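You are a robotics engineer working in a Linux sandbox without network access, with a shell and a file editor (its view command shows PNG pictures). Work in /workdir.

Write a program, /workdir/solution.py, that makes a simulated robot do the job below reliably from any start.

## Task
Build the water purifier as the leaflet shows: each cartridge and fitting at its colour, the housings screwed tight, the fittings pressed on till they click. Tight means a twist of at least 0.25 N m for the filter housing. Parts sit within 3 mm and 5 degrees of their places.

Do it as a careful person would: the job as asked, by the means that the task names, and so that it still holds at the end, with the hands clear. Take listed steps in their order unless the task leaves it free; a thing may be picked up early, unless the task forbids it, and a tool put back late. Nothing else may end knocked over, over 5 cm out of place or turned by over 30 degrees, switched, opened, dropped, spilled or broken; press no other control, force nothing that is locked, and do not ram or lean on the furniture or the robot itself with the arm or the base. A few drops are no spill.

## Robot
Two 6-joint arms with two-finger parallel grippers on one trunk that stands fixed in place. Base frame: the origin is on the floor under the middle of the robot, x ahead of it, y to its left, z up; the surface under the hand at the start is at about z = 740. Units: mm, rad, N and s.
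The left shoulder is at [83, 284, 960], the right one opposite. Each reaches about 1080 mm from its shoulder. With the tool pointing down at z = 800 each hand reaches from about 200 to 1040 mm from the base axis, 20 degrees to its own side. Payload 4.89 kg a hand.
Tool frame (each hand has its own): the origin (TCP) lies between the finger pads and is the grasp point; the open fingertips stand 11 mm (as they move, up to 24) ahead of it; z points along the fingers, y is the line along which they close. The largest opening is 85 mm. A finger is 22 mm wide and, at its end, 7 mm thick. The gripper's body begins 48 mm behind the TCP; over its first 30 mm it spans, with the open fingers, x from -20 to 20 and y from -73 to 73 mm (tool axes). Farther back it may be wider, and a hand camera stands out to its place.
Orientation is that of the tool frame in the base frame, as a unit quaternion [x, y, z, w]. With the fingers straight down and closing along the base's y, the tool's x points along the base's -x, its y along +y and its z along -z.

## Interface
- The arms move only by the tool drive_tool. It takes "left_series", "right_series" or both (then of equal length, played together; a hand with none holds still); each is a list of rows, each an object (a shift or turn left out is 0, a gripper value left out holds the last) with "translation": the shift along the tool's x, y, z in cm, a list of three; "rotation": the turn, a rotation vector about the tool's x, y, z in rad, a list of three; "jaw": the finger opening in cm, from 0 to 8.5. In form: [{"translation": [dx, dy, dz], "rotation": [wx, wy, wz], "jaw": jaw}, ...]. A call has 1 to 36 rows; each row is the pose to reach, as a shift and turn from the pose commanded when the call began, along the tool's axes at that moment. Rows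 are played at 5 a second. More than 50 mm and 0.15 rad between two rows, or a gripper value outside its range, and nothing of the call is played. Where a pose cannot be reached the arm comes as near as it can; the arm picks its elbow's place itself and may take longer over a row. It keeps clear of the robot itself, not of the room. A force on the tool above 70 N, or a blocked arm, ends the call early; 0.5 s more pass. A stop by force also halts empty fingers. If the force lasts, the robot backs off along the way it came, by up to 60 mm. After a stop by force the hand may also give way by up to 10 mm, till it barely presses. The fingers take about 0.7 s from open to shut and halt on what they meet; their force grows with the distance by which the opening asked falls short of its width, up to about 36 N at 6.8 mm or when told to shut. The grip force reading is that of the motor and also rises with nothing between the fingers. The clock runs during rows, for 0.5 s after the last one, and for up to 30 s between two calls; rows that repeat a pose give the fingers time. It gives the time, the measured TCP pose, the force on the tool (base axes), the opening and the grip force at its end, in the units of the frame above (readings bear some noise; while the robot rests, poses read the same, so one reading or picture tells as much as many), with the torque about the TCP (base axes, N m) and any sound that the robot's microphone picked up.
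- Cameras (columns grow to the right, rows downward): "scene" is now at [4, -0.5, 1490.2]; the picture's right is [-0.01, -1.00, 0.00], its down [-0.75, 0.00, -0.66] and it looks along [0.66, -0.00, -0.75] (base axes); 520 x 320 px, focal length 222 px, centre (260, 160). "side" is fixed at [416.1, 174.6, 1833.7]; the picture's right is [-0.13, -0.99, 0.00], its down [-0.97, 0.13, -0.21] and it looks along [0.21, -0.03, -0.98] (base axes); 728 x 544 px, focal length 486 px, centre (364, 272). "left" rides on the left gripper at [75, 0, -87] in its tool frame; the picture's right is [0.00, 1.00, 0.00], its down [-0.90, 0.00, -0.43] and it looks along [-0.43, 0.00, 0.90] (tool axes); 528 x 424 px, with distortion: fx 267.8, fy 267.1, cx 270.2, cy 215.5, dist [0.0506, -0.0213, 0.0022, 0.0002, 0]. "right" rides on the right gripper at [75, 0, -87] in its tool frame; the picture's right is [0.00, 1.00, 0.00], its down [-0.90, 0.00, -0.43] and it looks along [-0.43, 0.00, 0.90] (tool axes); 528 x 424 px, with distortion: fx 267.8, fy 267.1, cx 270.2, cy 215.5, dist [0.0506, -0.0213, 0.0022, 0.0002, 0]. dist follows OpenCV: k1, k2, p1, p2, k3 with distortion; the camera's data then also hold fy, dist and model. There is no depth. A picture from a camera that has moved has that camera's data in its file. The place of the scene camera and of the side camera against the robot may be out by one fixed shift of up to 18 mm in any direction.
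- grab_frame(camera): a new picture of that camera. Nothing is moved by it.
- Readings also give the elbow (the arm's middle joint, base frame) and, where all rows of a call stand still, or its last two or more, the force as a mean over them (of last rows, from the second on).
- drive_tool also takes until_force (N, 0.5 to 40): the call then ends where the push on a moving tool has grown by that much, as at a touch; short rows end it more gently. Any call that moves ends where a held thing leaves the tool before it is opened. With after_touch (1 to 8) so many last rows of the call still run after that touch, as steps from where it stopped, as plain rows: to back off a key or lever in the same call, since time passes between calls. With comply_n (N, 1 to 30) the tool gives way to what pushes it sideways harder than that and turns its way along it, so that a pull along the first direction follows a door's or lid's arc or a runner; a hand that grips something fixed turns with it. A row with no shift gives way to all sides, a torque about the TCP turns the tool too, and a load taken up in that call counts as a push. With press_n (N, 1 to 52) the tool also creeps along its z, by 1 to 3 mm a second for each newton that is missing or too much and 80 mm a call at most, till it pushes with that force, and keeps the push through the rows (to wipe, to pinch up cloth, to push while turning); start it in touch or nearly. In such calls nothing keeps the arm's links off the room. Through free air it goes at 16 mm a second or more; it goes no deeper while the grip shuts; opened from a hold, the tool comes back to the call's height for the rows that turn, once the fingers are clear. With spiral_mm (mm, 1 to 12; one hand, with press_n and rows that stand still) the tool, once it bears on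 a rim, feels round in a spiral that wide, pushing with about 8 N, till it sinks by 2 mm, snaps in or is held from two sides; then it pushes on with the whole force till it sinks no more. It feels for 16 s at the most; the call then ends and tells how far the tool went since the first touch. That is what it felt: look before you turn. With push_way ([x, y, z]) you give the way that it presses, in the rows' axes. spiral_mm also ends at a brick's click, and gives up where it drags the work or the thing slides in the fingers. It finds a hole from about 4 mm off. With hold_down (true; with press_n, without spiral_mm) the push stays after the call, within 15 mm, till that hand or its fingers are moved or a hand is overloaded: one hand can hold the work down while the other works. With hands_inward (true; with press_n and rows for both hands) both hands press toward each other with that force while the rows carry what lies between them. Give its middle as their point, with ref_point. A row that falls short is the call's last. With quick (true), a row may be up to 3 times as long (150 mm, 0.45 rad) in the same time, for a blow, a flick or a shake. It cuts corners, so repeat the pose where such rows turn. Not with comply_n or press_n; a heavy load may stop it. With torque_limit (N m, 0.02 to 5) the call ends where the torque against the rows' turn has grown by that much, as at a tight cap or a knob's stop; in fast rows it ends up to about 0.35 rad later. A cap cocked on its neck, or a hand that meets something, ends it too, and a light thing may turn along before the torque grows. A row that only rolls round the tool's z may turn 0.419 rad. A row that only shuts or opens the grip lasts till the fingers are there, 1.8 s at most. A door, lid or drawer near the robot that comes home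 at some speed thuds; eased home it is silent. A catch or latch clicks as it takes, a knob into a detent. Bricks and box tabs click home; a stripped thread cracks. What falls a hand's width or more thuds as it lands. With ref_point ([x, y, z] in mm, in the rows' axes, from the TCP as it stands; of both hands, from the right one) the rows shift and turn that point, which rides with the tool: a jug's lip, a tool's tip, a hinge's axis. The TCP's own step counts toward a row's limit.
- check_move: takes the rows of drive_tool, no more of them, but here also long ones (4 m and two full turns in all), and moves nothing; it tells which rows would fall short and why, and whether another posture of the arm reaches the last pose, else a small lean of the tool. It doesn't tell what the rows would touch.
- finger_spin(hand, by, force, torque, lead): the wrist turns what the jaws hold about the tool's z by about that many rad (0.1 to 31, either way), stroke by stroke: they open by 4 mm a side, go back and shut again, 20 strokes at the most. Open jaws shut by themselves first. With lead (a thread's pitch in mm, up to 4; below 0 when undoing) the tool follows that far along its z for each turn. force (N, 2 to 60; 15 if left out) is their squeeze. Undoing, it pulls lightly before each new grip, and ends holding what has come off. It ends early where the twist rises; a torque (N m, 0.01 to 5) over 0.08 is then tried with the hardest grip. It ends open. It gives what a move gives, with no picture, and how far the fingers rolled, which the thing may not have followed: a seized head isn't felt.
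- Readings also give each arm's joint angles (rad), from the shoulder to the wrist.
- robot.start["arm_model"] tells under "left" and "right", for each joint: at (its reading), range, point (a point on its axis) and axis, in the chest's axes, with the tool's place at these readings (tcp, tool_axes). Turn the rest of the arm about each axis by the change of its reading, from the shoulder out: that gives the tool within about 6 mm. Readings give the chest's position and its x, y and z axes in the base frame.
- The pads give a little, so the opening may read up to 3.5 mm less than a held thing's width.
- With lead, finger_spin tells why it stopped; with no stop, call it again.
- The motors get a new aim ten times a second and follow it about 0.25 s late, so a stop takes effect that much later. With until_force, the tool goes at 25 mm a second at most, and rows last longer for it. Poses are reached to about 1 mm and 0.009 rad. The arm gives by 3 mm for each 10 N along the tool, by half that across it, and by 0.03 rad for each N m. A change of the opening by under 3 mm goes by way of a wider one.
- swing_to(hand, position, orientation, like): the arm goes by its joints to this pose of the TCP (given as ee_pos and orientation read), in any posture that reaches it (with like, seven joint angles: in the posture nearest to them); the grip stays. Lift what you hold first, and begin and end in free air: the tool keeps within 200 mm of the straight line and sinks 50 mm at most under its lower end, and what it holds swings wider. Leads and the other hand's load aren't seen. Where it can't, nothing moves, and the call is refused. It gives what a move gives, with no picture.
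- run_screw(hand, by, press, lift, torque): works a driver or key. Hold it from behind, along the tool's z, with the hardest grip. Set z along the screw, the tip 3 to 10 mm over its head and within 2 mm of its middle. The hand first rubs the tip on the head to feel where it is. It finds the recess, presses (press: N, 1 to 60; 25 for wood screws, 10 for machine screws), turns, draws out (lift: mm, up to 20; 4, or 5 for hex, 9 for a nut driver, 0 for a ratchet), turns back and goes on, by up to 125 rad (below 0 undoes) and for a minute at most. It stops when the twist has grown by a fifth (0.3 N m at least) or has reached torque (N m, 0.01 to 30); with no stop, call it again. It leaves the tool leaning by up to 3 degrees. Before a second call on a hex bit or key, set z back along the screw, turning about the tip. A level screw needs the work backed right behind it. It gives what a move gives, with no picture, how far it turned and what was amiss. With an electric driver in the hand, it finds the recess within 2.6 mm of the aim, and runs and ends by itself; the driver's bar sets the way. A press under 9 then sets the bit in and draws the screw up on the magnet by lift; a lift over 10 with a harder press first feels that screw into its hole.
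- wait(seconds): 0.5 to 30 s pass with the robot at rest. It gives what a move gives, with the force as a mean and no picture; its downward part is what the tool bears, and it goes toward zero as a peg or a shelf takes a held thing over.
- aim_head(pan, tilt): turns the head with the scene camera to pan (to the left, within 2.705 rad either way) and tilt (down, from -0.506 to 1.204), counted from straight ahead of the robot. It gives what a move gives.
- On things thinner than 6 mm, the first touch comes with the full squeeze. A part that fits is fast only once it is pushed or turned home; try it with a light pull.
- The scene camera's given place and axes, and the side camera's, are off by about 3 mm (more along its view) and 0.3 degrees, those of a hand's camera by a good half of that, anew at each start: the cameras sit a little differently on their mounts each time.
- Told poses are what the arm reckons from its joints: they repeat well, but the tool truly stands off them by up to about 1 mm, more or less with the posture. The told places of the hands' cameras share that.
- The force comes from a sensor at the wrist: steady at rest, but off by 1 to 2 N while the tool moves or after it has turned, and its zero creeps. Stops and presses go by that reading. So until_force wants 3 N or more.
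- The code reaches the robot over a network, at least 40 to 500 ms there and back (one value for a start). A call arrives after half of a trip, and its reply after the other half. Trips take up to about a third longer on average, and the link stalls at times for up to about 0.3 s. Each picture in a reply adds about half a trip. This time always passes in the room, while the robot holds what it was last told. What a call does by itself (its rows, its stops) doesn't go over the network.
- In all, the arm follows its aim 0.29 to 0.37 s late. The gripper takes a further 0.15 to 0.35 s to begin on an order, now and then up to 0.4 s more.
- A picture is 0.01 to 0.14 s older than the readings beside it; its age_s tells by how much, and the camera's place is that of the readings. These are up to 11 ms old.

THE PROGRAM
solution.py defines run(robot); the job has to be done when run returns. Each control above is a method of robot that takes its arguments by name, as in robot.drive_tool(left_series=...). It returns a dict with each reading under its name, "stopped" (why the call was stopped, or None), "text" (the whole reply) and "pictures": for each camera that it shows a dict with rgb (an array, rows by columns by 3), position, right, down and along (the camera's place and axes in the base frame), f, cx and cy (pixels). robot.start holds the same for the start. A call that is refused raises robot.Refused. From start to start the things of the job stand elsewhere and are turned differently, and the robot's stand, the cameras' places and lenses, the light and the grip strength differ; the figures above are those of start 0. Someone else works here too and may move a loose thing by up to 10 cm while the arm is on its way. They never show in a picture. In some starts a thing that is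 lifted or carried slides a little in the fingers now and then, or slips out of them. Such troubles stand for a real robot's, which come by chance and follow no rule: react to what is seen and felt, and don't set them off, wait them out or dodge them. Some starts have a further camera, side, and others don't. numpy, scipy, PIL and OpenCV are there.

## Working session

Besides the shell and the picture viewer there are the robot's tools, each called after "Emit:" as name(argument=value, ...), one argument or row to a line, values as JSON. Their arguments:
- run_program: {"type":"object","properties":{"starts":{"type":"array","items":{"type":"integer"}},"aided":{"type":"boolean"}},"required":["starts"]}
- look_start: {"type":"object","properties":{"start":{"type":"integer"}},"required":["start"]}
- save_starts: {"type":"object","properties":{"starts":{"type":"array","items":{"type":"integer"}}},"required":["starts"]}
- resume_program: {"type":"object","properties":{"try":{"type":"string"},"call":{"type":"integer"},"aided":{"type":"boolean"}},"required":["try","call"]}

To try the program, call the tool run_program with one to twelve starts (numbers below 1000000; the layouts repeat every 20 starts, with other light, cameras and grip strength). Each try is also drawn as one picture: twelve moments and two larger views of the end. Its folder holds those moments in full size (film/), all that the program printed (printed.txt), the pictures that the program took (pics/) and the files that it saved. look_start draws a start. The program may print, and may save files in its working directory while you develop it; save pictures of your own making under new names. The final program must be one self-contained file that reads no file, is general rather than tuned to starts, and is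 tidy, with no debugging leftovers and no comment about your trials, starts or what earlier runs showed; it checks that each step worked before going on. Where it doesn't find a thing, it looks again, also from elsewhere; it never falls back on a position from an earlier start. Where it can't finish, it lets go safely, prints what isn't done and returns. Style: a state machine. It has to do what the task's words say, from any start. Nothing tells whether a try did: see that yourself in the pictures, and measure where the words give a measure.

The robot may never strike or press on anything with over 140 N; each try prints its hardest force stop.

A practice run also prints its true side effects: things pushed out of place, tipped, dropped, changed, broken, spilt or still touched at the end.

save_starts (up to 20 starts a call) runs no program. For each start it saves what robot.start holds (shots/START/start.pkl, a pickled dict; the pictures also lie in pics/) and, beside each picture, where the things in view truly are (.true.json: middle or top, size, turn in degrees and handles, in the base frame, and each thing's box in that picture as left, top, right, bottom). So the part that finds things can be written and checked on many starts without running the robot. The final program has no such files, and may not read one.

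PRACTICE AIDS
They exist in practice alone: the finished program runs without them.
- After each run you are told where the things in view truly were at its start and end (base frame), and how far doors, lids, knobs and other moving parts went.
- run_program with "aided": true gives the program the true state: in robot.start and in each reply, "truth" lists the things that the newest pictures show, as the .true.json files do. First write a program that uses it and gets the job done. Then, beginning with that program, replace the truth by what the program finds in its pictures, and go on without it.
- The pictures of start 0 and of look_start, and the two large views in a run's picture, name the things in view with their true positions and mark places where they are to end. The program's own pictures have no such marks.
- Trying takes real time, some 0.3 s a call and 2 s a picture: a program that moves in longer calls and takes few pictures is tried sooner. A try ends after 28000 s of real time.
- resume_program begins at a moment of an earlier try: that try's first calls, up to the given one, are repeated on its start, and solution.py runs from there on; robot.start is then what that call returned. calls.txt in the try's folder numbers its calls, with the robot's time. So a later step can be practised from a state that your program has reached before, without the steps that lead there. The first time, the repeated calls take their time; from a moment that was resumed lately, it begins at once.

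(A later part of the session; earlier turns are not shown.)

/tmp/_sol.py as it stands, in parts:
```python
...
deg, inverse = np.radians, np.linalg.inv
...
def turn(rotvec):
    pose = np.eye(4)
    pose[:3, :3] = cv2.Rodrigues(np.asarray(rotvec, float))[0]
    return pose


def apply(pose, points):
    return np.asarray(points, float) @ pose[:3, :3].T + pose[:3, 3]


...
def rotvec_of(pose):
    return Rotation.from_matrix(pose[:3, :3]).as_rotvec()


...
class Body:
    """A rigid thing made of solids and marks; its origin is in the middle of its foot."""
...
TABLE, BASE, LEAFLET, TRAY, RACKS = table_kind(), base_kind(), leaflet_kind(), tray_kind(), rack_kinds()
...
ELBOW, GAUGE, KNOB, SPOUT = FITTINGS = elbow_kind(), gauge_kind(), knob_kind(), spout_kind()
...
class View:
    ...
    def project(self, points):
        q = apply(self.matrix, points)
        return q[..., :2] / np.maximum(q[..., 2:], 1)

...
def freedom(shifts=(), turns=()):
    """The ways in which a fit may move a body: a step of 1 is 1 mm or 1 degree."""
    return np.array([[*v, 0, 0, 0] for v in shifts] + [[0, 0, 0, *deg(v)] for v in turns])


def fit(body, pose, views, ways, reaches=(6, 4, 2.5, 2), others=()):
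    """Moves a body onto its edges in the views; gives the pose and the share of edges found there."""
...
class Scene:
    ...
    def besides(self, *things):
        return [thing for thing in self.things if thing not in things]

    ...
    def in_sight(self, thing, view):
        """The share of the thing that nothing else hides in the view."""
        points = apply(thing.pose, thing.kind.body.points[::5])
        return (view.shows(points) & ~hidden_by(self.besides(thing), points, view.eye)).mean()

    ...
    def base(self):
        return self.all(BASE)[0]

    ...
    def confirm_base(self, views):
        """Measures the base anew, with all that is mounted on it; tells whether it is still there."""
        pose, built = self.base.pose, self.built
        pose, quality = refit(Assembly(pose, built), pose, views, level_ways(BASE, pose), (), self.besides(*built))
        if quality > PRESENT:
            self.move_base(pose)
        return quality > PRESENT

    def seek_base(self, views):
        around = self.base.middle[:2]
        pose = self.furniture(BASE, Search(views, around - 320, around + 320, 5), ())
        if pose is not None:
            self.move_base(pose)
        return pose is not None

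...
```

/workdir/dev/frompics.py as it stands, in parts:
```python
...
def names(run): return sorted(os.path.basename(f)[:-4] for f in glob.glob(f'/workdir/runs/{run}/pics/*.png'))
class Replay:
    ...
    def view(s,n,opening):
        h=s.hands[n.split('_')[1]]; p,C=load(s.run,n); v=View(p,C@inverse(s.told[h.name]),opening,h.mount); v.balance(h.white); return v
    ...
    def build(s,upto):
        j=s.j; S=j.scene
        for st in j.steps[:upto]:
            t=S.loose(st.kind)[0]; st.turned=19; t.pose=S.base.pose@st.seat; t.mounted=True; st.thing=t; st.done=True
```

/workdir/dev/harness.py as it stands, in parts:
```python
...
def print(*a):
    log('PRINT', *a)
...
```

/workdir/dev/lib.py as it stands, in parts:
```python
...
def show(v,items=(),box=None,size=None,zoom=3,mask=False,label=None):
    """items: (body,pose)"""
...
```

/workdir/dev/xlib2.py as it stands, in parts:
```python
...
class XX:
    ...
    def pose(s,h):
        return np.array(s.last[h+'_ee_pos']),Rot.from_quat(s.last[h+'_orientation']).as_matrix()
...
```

Emit:
save_starts(
  starts=[341,342,343,344,345,346,347,348,349,353,359],
)

```text
shots/341: start.pkl, pics/000_scene.true.json, pics/000_right.true.json, pics/000_left.true.json, pics/000_side.true.json
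shots/342: start.pkl, pics/000_scene.true.json, pics/000_right.true.json, pics/000_left.true.json, pics/000_side.true.json
shots/343: start.pkl, pics/000_scene.true.json, pics/000_right.true.json, pics/000_left.true.json, pics/000_side.true.json
shots/344: start.pkl, pics/000_scene.true.json, pics/000_right.true.json, pics/000_left.true.json, pics/000_side.true.json
shots/345: start.pkl, pics/000_scene.true.json, pics/000_right.true.json, pics/000_left.true.json, pics/000_side.true.json
shots/346: start.pkl, pics/000_scene.true.json, pics/000_right.true.json, pics/000_left.true.json, pics/000_side.true.json
shots/347: start.pkl, pics/000_scene.true.json, pics/000_right.true.json, pics/000_left.true.json, pics/000_side.true.json
shots/348: start.pkl, pics/000_scene.true.json, pics/000_right.true.json, pics/000_left.true.json, pics/000_side.true.json
shots/349: start.pkl, pics/000_scene.true.json, pics/000_right.true.json, pics/000_left.true.json, pics/000_side.true.json
shots/353: start.pkl, pics/000_scene.true.json, pics/000_right.true.json, pics/000_left.true.json, pics/000_side.true.json
shots/359: start.pkl, pics/000_scene.true.json, pics/000_right.true.json, pics/000_left.true.json, pics/000_side.true.json
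```

```bash
cd /workdir && cat dev/endcheck.py dev/ends.py dev/lib.py | head -80; ls runs/051_start341/film; ls runs/051_start341/pics | grep png | tail -12 | tr '\n' ' '; grep -n "^BOSS\|^PEG\|^DECK" src/*.py
```

```text
import sys, glob, pickle, numpy as np
def recs(run):
    f=open(run+'/rec.pkl','rb')
    while True:
        try: yield pickle.load(f)
        except EOFError: return
for run in sorted(sum((glob.glob(f'/workdir/runs/{p}*') for p in sys.argv[1:]),[])):
    last={}; bungs=None
    for r in recs(run):
        T=r['reply'].get('truth') or []
        for t in T: last[t['name']]=(r['n'],t)
        b=[t['centre'] for t in T if t['name']=='top bung']
        if len(b)==3: bungs=(r['n'],np.round(b).tolist())
    B=last['purifier base'][1]; a=np.radians(B['yaw']); R=np.array([[np.cos(a),np.sin(a),0],[-np.sin(a),np.cos(a),0],[0,0,1]])
    out=[]
    for k in ('swivel spout','inlet elbow','pressure gauge'):
        if k in last:
            n,t=last[k]; out.append(f"{k.split()[1]}@{n} {np.round(R@(np.array(t['centre'])-B['centre']),1)} y{(t['yaw']-B['yaw']+180)%360-180:.1f} t{t['tilt']}")
    print(run.split('/')[-1], ' | '.join(out), '| bungz', bungs[0], [b[2] for b in bungs[1]])
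import sys,glob,cv2,numpy as np
runs=[glob.glob(f'/workdir/runs/{a}')[0] for a in sys.argv[2:]]
rows=[]
for r in runs:
    im=cv2.imread(r+'/film.png')[600:].copy(); cv2.putText(im,r.split('/')[-1],(5,20),0,0.6,(255,255,255),2); rows.append(im)
cv2.imwrite(f'/workdir/pics/{sys.argv[1]}.png',np.vstack(rows))
import glob,pickle,sys,os,time
_src=''.join(open(f).read() for f in sorted(glob.glob('/workdir/src/[0-9]*.py')))
open('/tmp/_sol.py','w').write(_src)
exec(compile(_src,'/tmp/_sol.py','exec'))
np.set_printoptions(precision=2,suppress=True,linewidth=170)
def toolpose(l,h):
    T=np.eye(4); T[:3,:3]=Rotation.from_quat(l[h+'_orientation']).as_matrix(); T[:3,3]=l[h+'_ee_pos']; return T
def loadv(f,h,mount=CAMERA_MOUNT,white=None):
    p=pickle.load(open(f,'rb')); T=toolpose(p['last'],h)
    if white is None: white=np.array([104,108,104.]) if h=='left' else np.array([116,118,116.])
    v=View(p,T,p['last'][h+'_width'],mount); v.balance(white); return v
def show(v,items=(),box=None,size=None,zoom=3,mask=False,label=None):
    """items: (body,pose)"""
    im=np.clip(v.rgb[:,:,::-1]*135,0,255).astype(np.uint8)
    if mask: im[v.free==0,2]=140
    if box is None and items and size:
        uv=np.vstack([v.project(apply(p,b.points)) for b,p in items]); c=(uv.min(0)+uv.max(0))/2; s=(uv.max(0)-uv.min(0)).max()/2*1.15+6
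        box=(c[0]-s,c[1]-s,c[0]+s,c[1]+s)
    if box is None: box=(0,0,im.shape[1],im.shape[0])
    if size: zoom=size/(box[2]-box[0])
    W,H=(size,size) if size else (int((box[2]-box[0])*zoom),int((box[3]-box[1])*zoom))
    M=np.array([[-zoom,0,box[2]*zoom],[0,-zoom,box[3]*zoom]],float)
    im=cv2.warpAffine(im,M,(W,H),flags=cv2.INTER_CUBIC)
    for b,p in items:
        rows=b.edges(apply(inverse(p),v.eye))
        for u in v.project(apply(p,rows[:,:3])):
            q=np.clip(M@[*u,1],-5000,5000); cv2.circle(im,(int(q[0]*8),int(q[1]*8)),8,(0,255,255),-1,cv2.LINE_AA,3)
    if label: cv2.putText(im,label,(3,14),0,.5,(255,0,255),1,cv2.LINE_AA)
    return im
def sheet(ims,cols,f='/workdir/pics/a.png'):
    ims=list(ims); ims+=[ims[0]*0]*(-len(ims)%cols)
    cv2.imwrite(f,np.vstack([np.hstack(ims[i:i+cols]) for i in range(0,len(ims),cols)]))
00_0s.png
01_54s.png
02_90s.png
03_116s.png
04_149s.png
05_198s.png
06_275s.png
07_340s.png
08_424s.png
09_529s.png
10_730s.png
11_815s.png
400_right.png 406_right.png 411_left.png 413_left.png 418_left.png 420_left.png 426_left.png 429_left.png 431_left.png 436_left.png 438_left.png 443_left.png src/15_parts.py:5:DECK = 32.0
src/15_parts.py:6:BOSS_TOP = DECK + 12
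src/15_parts.py:7:BOSS_X = (-84.5, 0.0, 84.5)
src/15_parts.py:8:BOSS_Y = 30.2
src/15_parts.py:9:PEG_X = (-98.7, -34.25, 34.25, 98.7)
src/15_parts.py:10:PEG_Y = -40.2
```

```bash
cd /workdir && cat > dev/spoutcheck.py <<'EOF'
from frompics import *
run=sys.argv[1]
R=Replay(run); j=R.j; S=j.scene; R.build(16)
N=[n for n in names(run) if n.endswith(('left','right'))][-6:]
views=[R.view(n,40) for n in N]
S.things=[t for t in S.things if t.kind is not ELBOW]
sp=j.steps[14].thing
good=[v for v in views if S.in_sight(sp,v)>0.45]
ok=S.confirm_base(views[-3:]) or S.seek_base(views) and S.confirm_base(views[-3:]); S.confirm_base(views[-3:])
seat=S.base.pose@j.steps[14].seat
best=max((fit(SPOUT.body,seat@turn(deg(a)*Z),good,freedom([X,Y],[Z]),(6,4,2.5,2),S.besides(sp)) for a in(-8,0,8)),key=lambda e:e[1])
D=inverse(seat)@best[0]
print(run,ok,len(good),'off',D[:3,3].round(1),'rot',np.degrees(rotvec_of(D)).round(1),'q %.2f'%best[1])
v=max(views[-3:],key=lambda v:S.in_sight(sp,v))
cv2.imwrite(f'/tmp/sp_{run}.png',show(v,[(SPOUT.body,seat)],size=330,label=run[-3:]))
EOF
nproc; cd dev; for s in 341 342 343 344 345 346 347 348 349 353 359; do echo 051_start$s; done | OMP_NUM_THREADS=1 xargs -P4 -n1 python spoutcheck.py 2>&1 | grep -v State | sort; python - <<'EOF'
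import cv2,glob,numpy as np
ims=[cv2.imread(f) for f in sorted(glob.glob('/tmp/sp_051*.png'))]; ims+=[ims[0]*0]*(-len(ims)%4)
cv2.imwrite('/workdir/pics/sp051.png',np.vstack([np.hstack(ims[i:i+4]) for i in range(0,len(ims),4)]))
EOF
```

```text
2
051_start341 True 1 off [-0.3 -0.6  0. ] rot [ 0.   0.  -0.9] q 0.72
051_start342 True 1 off [1.1 2.1 0. ] rot [ 0.   0.  -2.3] q 0.55
051_start343 True 1 off [1.1 3.3 0. ] rot [ 0.   0.  -2.8] q 0.55
051_start344 True 1 off [-0.9  3.6  0. ] rot [ 0.   0.  -0.5] q 0.72
051_start345 True 1 off [-3.1  2.7  0. ] rot [0. 0. 0.] q 0.73
051_start346 True 1 off [-0.1  0.3  0. ] rot [ 0.   0.  -0.6] q 0.79
051_start347 True 1 off [-0.7  0.1  0. ] rot [0.  0.  0.4] q 0.82
051_start348 True 1 off [-2.9  4.   0. ] rot [ 0.   0.  -0.2] q 0.68
051_start349 True 1 off [-0.4  0.8  0. ] rot [ 0.   0.  -0.4] q 0.61
051_start353 True 1 off [-1.   3.6  0. ] rot [0.  0.  0.9] q 0.70
051_start359 True 1 off [ 1.7 -1.5  0. ] rot [ 0.   0.  -3.3] q 0.51
```

View /workdir/pics/sp051.png

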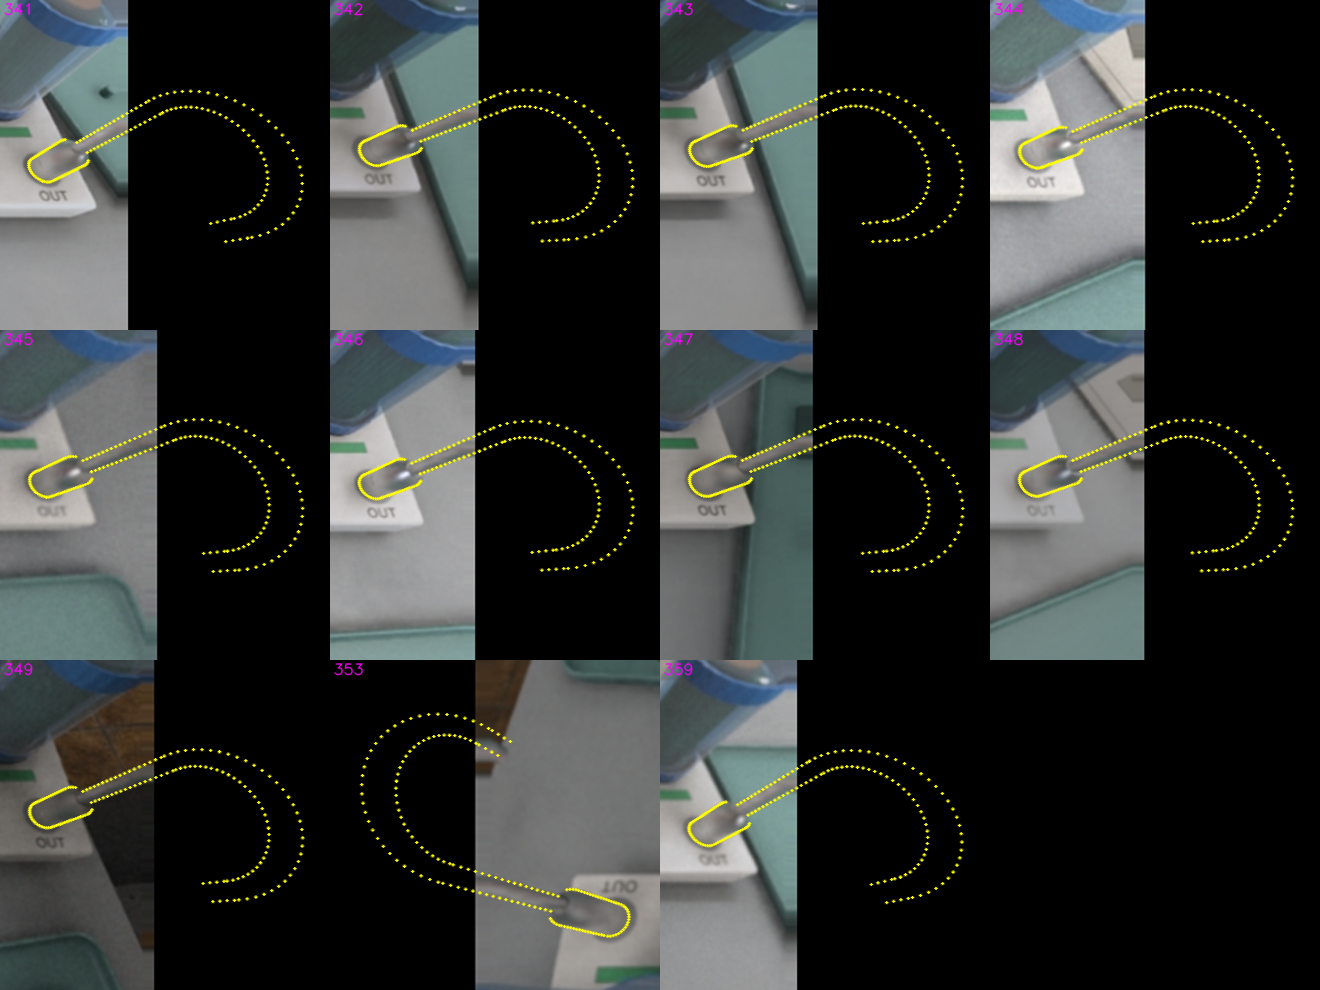

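```bash
cd /workdir && cat > dev/spoutcheck.py <<'EOF'
from frompics import *
run=sys.argv[1]
R=Replay(run); j=R.j; S=j.scene; R.build(16)
N=[n for n in names(run) if n.endswith(('left','right'))][-6:]
views=[R.view(n,o) for n,o in zip(N,(30,44,44,31,31,44))]
S.things=[t for t in S.things if t.kind not in (ELBOW,SPOUT)]
S.confirm_base(views[-3:]) or S.seek_base(views); S.confirm_base(views[-3:])
out=[]
for v,turns in ((views[0],[Z]),(views[-1],[])):
    ok=S.confirm_base([v]); S.confirm_base([v])
    seat=S.base.pose@j.steps[14].seat
    best=max((fit(SPOUT.body,seat@turn(deg(a)*Z),[v],freedom([X,Y],turns),(6,4,2.5,2),S.things) for a in((-8,0,8) if turns else (0,))),key=lambda e:e[1])
    D=inverse(seat)@best[0]
    out.append(f"{ok} off {D[:2,3].round(1)} yaw {np.degrees(rotvec_of(D))[2]:.1f} q {best[1]:.2f}")
    if turns: cv2.imwrite(f'/tmp/sp_{run}.png',cv2.resize(show(v,[(SPOUT.body,seat),(BASE.body,S.base.pose)],zoom=1,label=run[-3:]),(396,318)))
print(run[-3:],N[0],' | '.join(out))
EOF
cd dev; for s in 341 342 343 344 345 346 347 348 349 353 359; do echo 051_start$s; done | OMP_NUM_THREADS=1 xargs -P2 -n1 python spoutcheck.py 2>&1 | grep -v State | sort; python - <<'EOF'
import cv2,glob,numpy as np
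ims=[cv2.imread(f) for f in sorted(glob.glob('/tmp/sp_051*.png'))]; ims+=[ims[0]*0]*(-len(ims)%4)
cv2.imwrite('/workdir/pics/sp051.png',np.vstack([np.hstack(ims[i:i+4]) for i in range(0,len(ims),4)]))
EOF
```

```text
341 426_left True off [-1.   0.5] yaw -0.7 q 0.72 | True off [-0.  0.] yaw 0.0 q 0.00
342 406_right True off [1. 2.] yaw -2.0 q 0.57 | True off [0. 0.] yaw -0.0 q 0.00
343 407_right True off [ 1.3 -1.7] yaw -7.7 q 0.50 | True off [0. 0.] yaw 0.0 q 0.00
344 421_left True off [-0.4  3.7] yaw -0.3 q 0.72 | True off [ 0. -0.] yaw -0.0 q 0.00
345 433_left True off [-0.7 -0.2] yaw 0.3 q 0.77 | True off [0. 0.] yaw -0.0 q 0.00
346 454_right True off [-0.8 -0.1] yaw -0.5 q 0.79 | True off [0. 0.] yaw 0.0 q 0.00
347 425_right True off [-0.7  0. ] yaw 0.4 q 0.82 | True off [0. 0.] yaw -0.0 q 0.00
348 436_right True off [-0.5  3.6] yaw -0.1 q 0.68 | True off [-0.  0.] yaw 0.0 q 0.00
349 405_right True off [-0.2  0.4] yaw -0.2 q 0.59 | True off [0. 0.] yaw 0.0 q 0.00
353 411_right True off [-0.7  3.4] yaw 1.0 q 0.70 | True off [0. 0.] yaw -0.0 q 0.00
359 470_right True off [ 1.4 -1.4] yaw -3.2 q 0.51 | True off [0. 0.] yaw -0.0 q 0.00
```

View /workdir/pics/sp051.png

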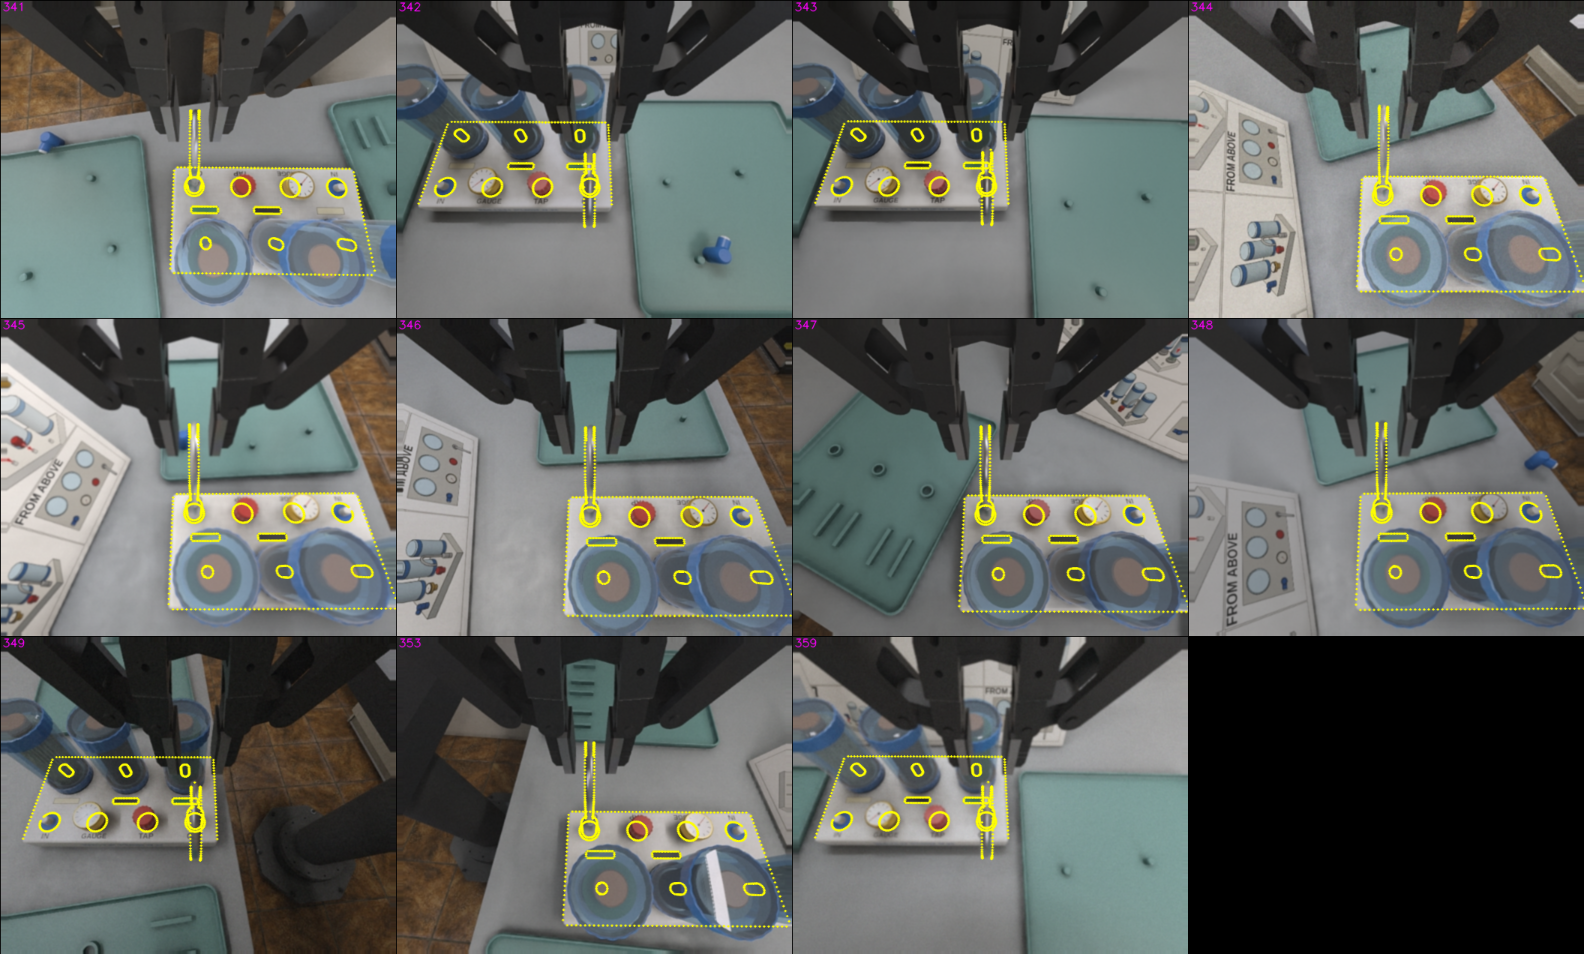

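```bash
cd /workdir && grep -n "def spout_kind" -A16 src/15_parts.py && cat > dev/spoutcheck.py <<'EOF'
from frompics import *
run=sys.argv[1]
R=Replay(run); j=R.j; S=j.scene; R.build(16)
N=[n for n in names(run) if n.endswith(('left','right'))][-6:]
views=[R.view(n,o) for n,o in zip(N,(30,44,44,31,31,44))]
S.things=[t for t in S.things if t.kind not in (ELBOW,SPOUT)]
S.confirm_base(views[-3:]) or S.seek_base(views); S.confirm_base(views[-3:]); S.confirm_base(views[-1:])
seat=S.base.pose@j.steps[14].seat
foot=Body(SPOUT.body.solids[:1])
P,q=fit(foot,seat,views[-1:],freedom([X,Y]),(5,3,2),S.things); off=(inverse(seat)@P)[:2,3]
v=views[0]; S.confirm_base([v]); S.confirm_base([v]); seat=S.base.pose@j.steps[14].seat
fits=[fit(SPOUT.body,seat@turn(deg(a)*Z),[v],freedom([X,Y],[Z]),(3,2),S.things) for a in(-6,-3,0,3,6)]
print(run[-3:],f'foot off {off.round(1)} q {q:.2f} | yaw',' '.join(f'{np.degrees(rotvec_of(inverse(seat)@P))[2]:.1f}({q:.2f})' for P,q in fits))
uv=v.project(apply(seat,SPOUT.body.points)); c=(uv.min(0)+uv.max(0))/2; box=(c[0]-25,c[1]-85,c[0]+25,c[1]+85)
cv2.imwrite(f'/tmp/sp_{run}.png',np.hstack([show(v,[],box,zoom=2.6,label=run[-3:])[:440,:129],show(v,[(SPOUT.body,seat)],box,zoom=2.6)[:440,:129]]))
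EOF
cd dev; for s in 341 342 343 344 345 346 347 348 349 353 359; do echo 051_start$s; done | OMP_NUM_THREADS=1 xargs -P2 -n1 python spoutcheck.py 2>&1 | grep -v State | sort; python - <<'EOF'
import cv2,glob,numpy as np
ims=[cv2.imread(f) for f in sorted(glob.glob('/tmp/sp_051*.png'))]; ims+=[ims[0]*0]*(-len(ims)%6)
cv2.imwrite('/workdir/pics/sp051.png',np.vstack([np.hstack(ims[i:i+6]) for i in range(0,len(ims),6)]))
EOF
```

```text
188:def spout_kind():
189-    """The spout stands only on its peg in a tray, and leans there; by one grip its bend hides its foot."""
190-    a = np.linspace(0, np.pi, 34)
191-    arc = np.stack([0 * a, 30 * np.cos(a) - 30, 97.2 + 30 * np.sin(a)], 1)
192-    line = np.vstack([spaced(37.4 * Z, arc[0], 3), arc, spaced(arc[-1], arc[-1] - 12 * Z, 3)])
193-    body = Body([Turned([(9.5, 0), (9.5, 33.4), (5.5, 37.4)], ANY), Tube(line, 3.9, ANY)])
194-    beside = np.vstack([line[19::8] + side * X for side in (-14, 14)])
195-    along = np.vstack([line[::3], 10 * Z, 25 * Z])
196-    spots = [(chrome, along, 1), (chrome, beside, -0.8)]
197-    grips = (Grip((0, -7, 104), 7.9, 18, (270,)), Grip((0, -7, 104), 7.9, 18, (90,), cost=2, blind=True),
198-             Grip((0, 0, 25), 19, 3, (0, 90, 180, 270)), *(Grip((x, 0, 25), 19, 3, (0, 180), 1) for x in (-2, 2)))
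199-    rests = ((4, 90), (90, 5), (90, 175))
200-    streak = Body([Tube(line, 2.2, LIGHT), Tube(spaced(0 * Z, 33 * Z, 3), 4.5, LIGHT)])
201-    lying = Kind("lying spout", streak, [(glint, along, 1)])
202-    return Kind("spout", body, spots, rests, grips, least=0.4, round=False, keyed=True, lying=lying)
203-
204-
341 foot off [0. 0.] q 0.00 | yaw -3.3(0.59) -0.8(0.71) -0.3(0.70) 4.2(0.53) 7.6(0.55)
342 foot off [0. 0.] q 0.00 | yaw -7.9(0.49) -3.7(0.49) -1.6(0.51) 2.3(0.47) 4.1(0.50)
343 foot off [-0.  0.] q 0.00 | yaw -7.2(0.44) -3.6(0.48) -1.9(0.49) 1.9(0.43) 3.9(0.43)
344 foot off [-0.  0.] q 0.00 | yaw -7.0(0.59) -0.3(0.75) -0.2(0.75) 1.8(0.63) 6.5(0.57)
345 foot off [0. 0.] q 0.00 | yaw -4.6(0.57) 0.0(0.76) 0.4(0.76) 3.5(0.62) 7.3(0.59)
346 foot off [0. 0.] q 0.00 | yaw -6.0(0.61) -0.6(0.78) -0.4(0.80) 2.9(0.62) 6.4(0.60)
347 foot off [ 0. -0.] q 0.00 | yaw -5.3(0.75) 0.4(0.81) 0.4(0.82) 3.6(0.63) 8.8(0.64)
348 foot off [ 0. -0.] q 0.00 | yaw -5.8(0.53) -0.4(0.75) -0.4(0.75) 0.8(0.62) 7.9(0.53)
349 foot off [0. 0.] q 0.00 | yaw -6.0(0.51) -2.0(0.59) -0.1(0.59) 3.0(0.52) 6.2(0.53)
353 foot off [0. 0.] q 0.00 | yaw -3.3(0.60) -0.8(0.67) 1.1(0.76) 3.4(0.62) 8.0(0.65)
359 foot off [0. 0.] q 0.00 | yaw -8.1(0.48) -4.7(0.51) -2.8(0.51) 1.6(0.48) 3.5(0.48)
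```

View /workdir/pics/sp051.png

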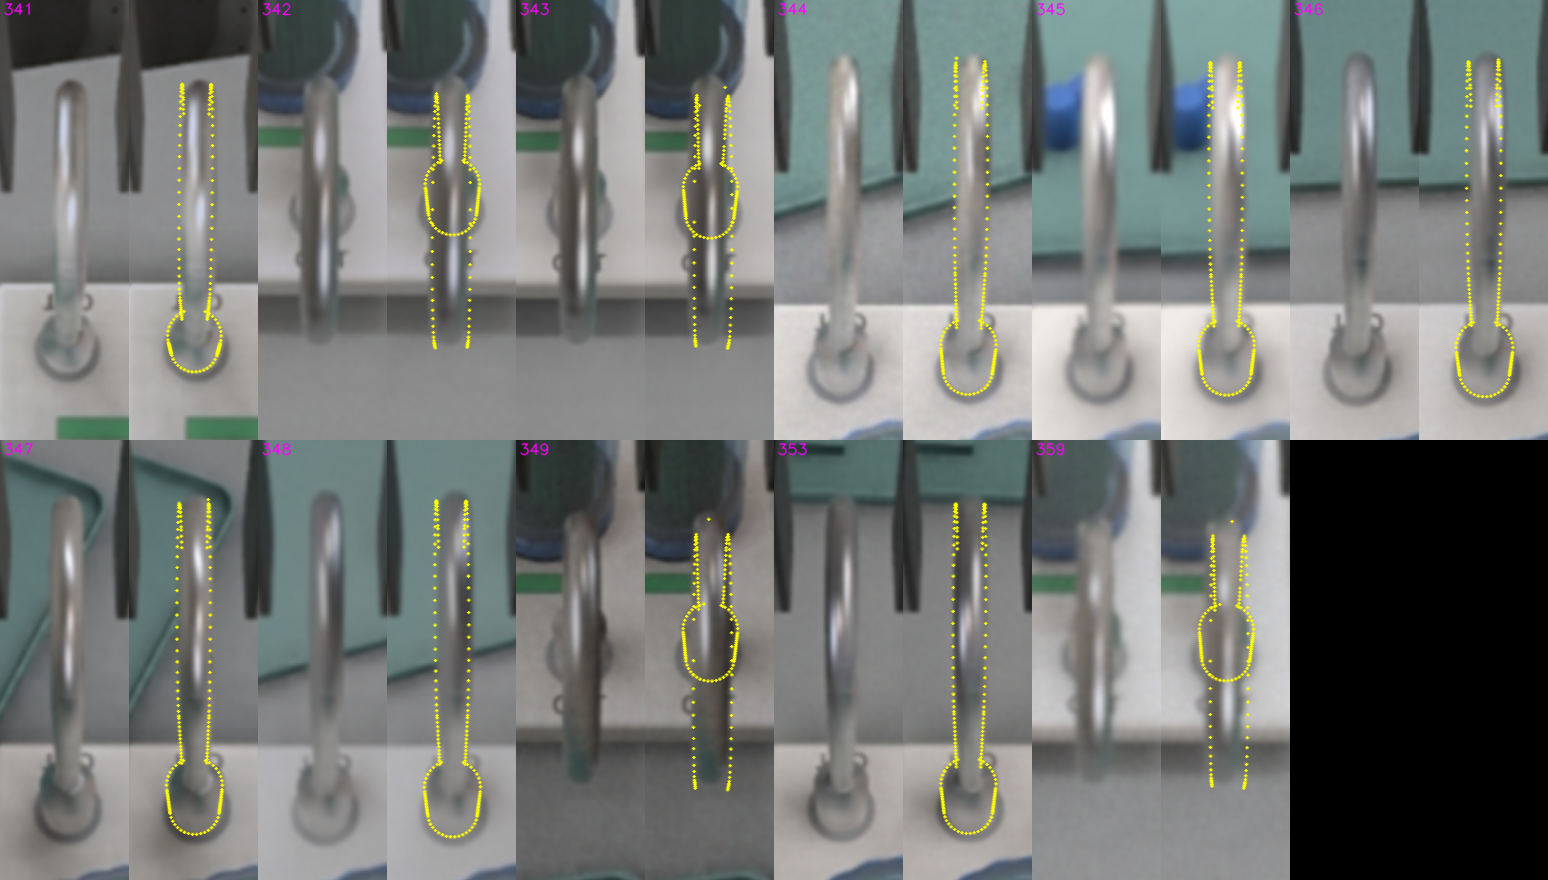

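```bash
cd /workdir && cmp solution.py runs/051_start359/solution.py && cmp solution.py dev/final_v5.py && echo "solution.py is the file that ran" && python dev/lint.py && grep -n "#" solution.py | grep -v -- "----" ; cat > /tmp/chk.py <<'EOF'
import numpy as np
# base(x,y,yaw); rings; cartridges(sed,car,mem); bungs; housings; elbow, gauge (x,y,yaw); knob
D={341:((632,42,-100),[(662,37),(676,119),(647,-46)],[(677,120),(662,37),(647,-46)],[(648,-46),(677,120),(662,37)],[(647,-46),(676,119),(662,37)],(611,152,-101),(599,83,-98),(587,16)),
342:((762,-160,-90),[(793,-244),(793,-77),(792,-161)],[(793,-76),(793,-160),(793,-244)],[(793,-159),(793,-244),(793,-76)],[(792,-244),(792,-160),(792,-76)],(723,-56,-91),(722,-126,-91),(722,-194)),
343:((737,-106,-88),[(771,-190),(764,-21),(767,-105)],[(764,-21),(768,-105),(771,-189)],[(764,-21),(768,-105),(771,-189)],[(771,-189),(764,-21),(767,-105)],(693,-4,-88),(696,-74,-87),(699,-142)),
344:((540,66,-20),[(629,65),(549,94),(470,122)],[(470,123),(550,93),(629,65)],[(470,123),(550,93),(630,65)],[(629,65),(550,94),(471,122)],(428,64,-21),(494,40,-19),(558,16)),
345:((561,-43,1),[(645,-11),(476,-15),(560,-12)],[(476,-15),(560,-12),(645,-10)],[(645,-11),(561,-12),(477,-15)],[(644,-11),(560,-13),(476,-15)],(457,-85,1),(528,-83,2),(596,-82)),
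346:((714,-129,-3),[(716,-98),(632,-95),(799,-103)],[(632,-94),(717,-99),(800,-104)],[(632,-94),(717,-99),(800,-103)],[(716,-99),(632,-94),(800,-103)],(607,-163,-3),(678,-167,-3),(746,-170)),
347:((579,-105,114),[(551,-118),(586,-194),(518,-41)],[(585,-195),(552,-117),(518,-41)],[(585,-195),(518,-42),(552,-117)],[(585,-194),(517,-41),(551,-118)],(658,-185,113),(629,-120,116),(602,-58)),
348:((735,-176,-18),[(824,-173),(665,-121),(744,-147)],[(664,-121),(745,-147),(825,-173)],[(665,-121),(745,-148),(825,-173)],[(824,-173),(744,-147),(664,-121)],(623,-181,-19),(690,-203,-17),(755,-224)),
349:((629,-3,175),[(626,-33),(710,-40),(542,-25)],[(710,-39),(626,-33),(542,-24)],[(626,-33),(711,-40),(542,-25)],[(542,-25),(710,-40),(626,-33)],(737,28,173),(666,34,176),(598,40)),
353:((562,-173,-176),[(481,-210),(648,-196),(564,-203)],[(649,-196),(565,-203),(481,-210)],[(565,-203),(481,-209),(650,-196)],[(481,-210),(564,-203),(648,-196)],(663,-125,-175),(593,-131,-174),(525,-136)),
359:((835,-67,-89),[(867,-150),(863,18),(865,-66)],[(864,18),(866,-65),(867,-150)],[(866,-66),(867,-150),(864,18)],[(865,-66),(863,18),(867,-150)],(793,37,-91),(794,-34,-88),(796,-102))}
B=np.array([(x,30.2) for x in(-84.5,0,84.5)])
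for s,(b,r,c,u,h,e,g,k) in D.items():
    a=np.radians(b[2]); L=lambda p:(np.array(p,float)[...,:2]-b[:2])@np.array([[np.cos(a),-np.sin(a)],[np.sin(a),np.cos(a)]])
    d=[np.linalg.norm(np.array(sorted(L(x).tolist()))-B,axis=1).max() for x in(r,u,h)]+[np.linalg.norm(L(c)-B,axis=1).max()]
    d+=[np.linalg.norm(L(p)-(x,-40.2)) for p,x in((e,-105.7),(g,-34.25),(k,34.25))]
    print(s,'worst mm %.1f'%max(d),'elbow/gauge deg',e[2]-b[2],g[2]-b[2])
EOF
python /tmp/chk.py; python - <<'EOF'
import cv2,glob,numpy as np
ims=[]
for r in sorted(glob.glob('/workdir/runs/051_*')):
    im=cv2.imread(sorted(glob.glob(r+'/film/*.png'))[-1]); im=cv2.resize(im,(520,320)); cv2.putText(im,r[-3:],(5,20),0,0.7,(255,255,255),2); ims.append(im)
cv2.imwrite('/workdir/pics/end051.png',np.vstack([np.hstack(ims[i:i+3]) for i in range(0,12,3)]))
EOF
```

```text
solution.py is the file that ran
undefined self top
ok
84:# A shape gives its distance from points, some points of its core, the convex pieces that it covers in a
85:# picture, and the edges that an eye sees.  An edge row holds a point, its tangent, the way out of the shape
86:# and a tint: the mix of red, green and blue that is larger inside than outside (all zero: any change).
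251:# A colour tells for each pixel of a view, from 0 to 1, how much the pixel looks like it.
341 worst mm 1.1 elbow/gauge deg -1 2
342 worst mm 2.1 elbow/gauge deg -1 -1
343 worst mm 2.2 elbow/gauge deg 0 1
344 worst mm 1.6 elbow/gauge deg -1 1
345 worst mm 1.3 elbow/gauge deg 0 1
346 worst mm 1.4 elbow/gauge deg 0 0
347 worst mm 2.1 elbow/gauge deg -1 2
348 worst mm 1.1 elbow/gauge deg -1 1
349 worst mm 1.7 elbow/gauge deg -2 1
353 worst mm 2.0 elbow/gauge deg 1 2
359 worst mm 1.7 elbow/gauge deg -2 1
```

View /workdir/pics/end051.png

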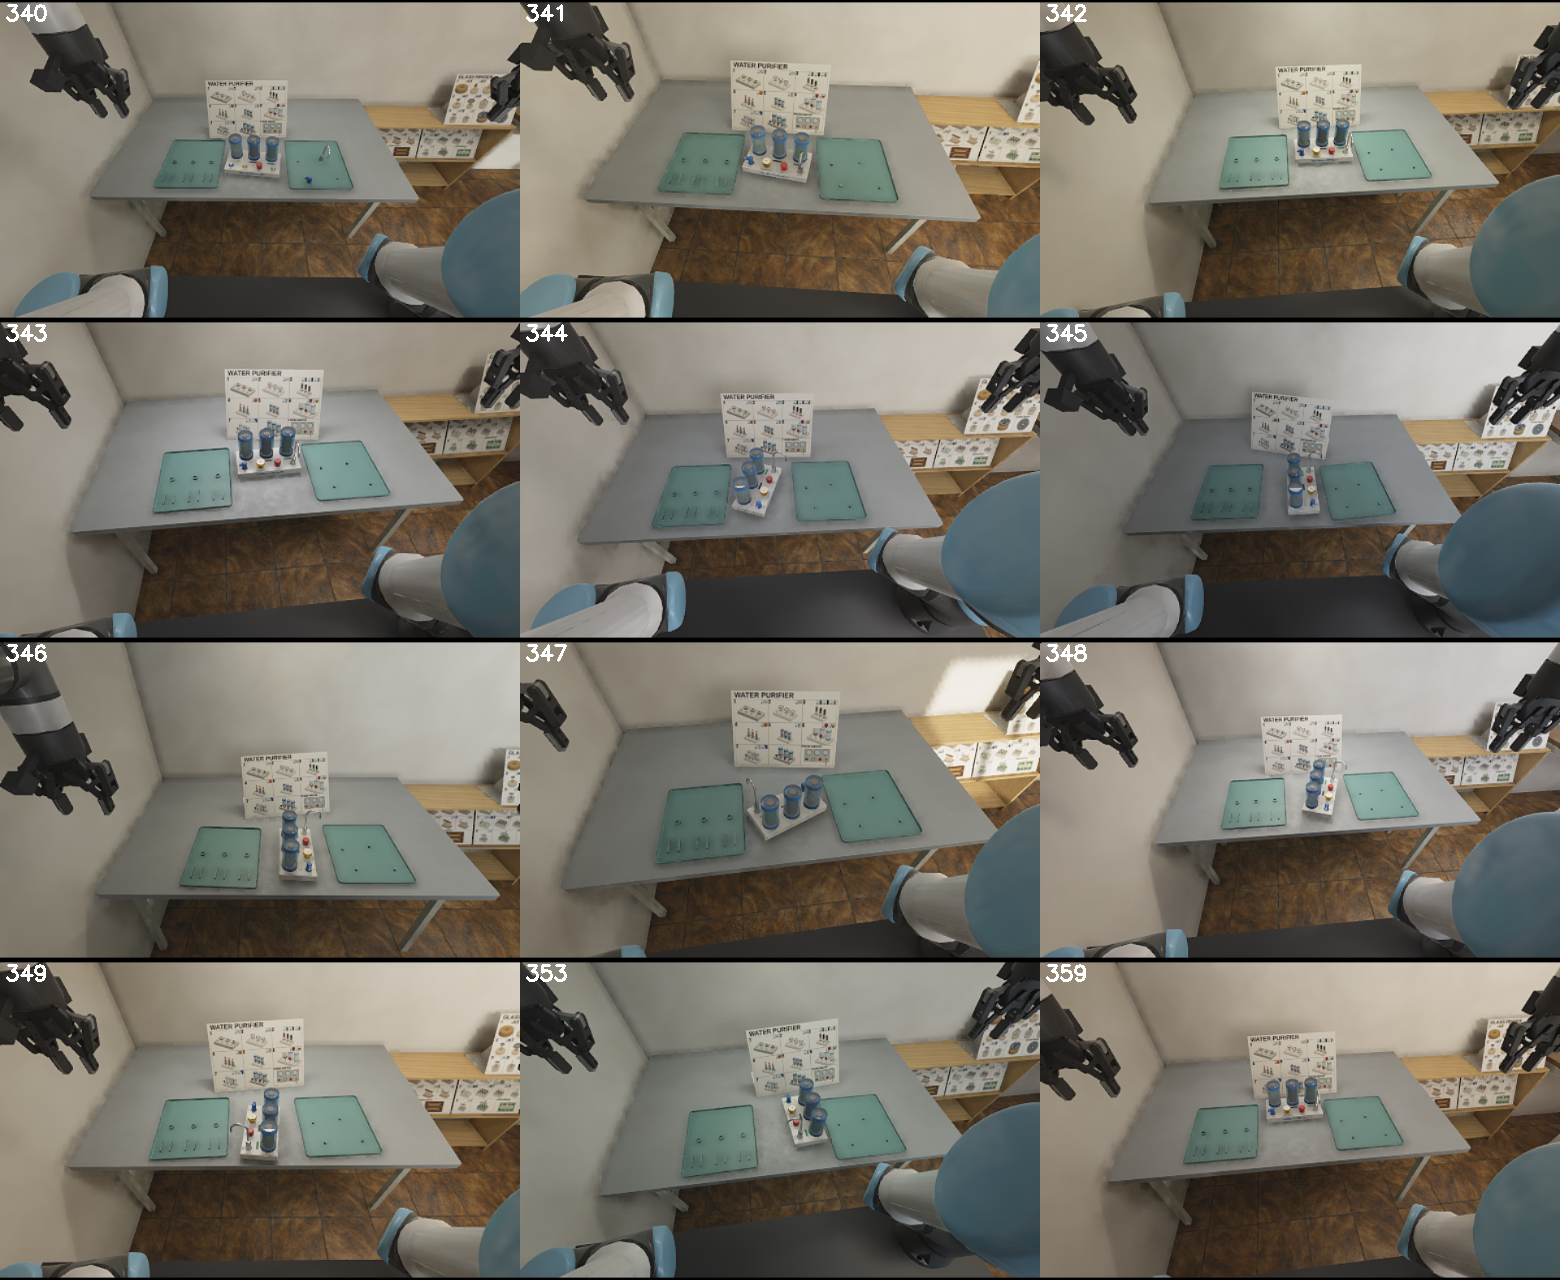

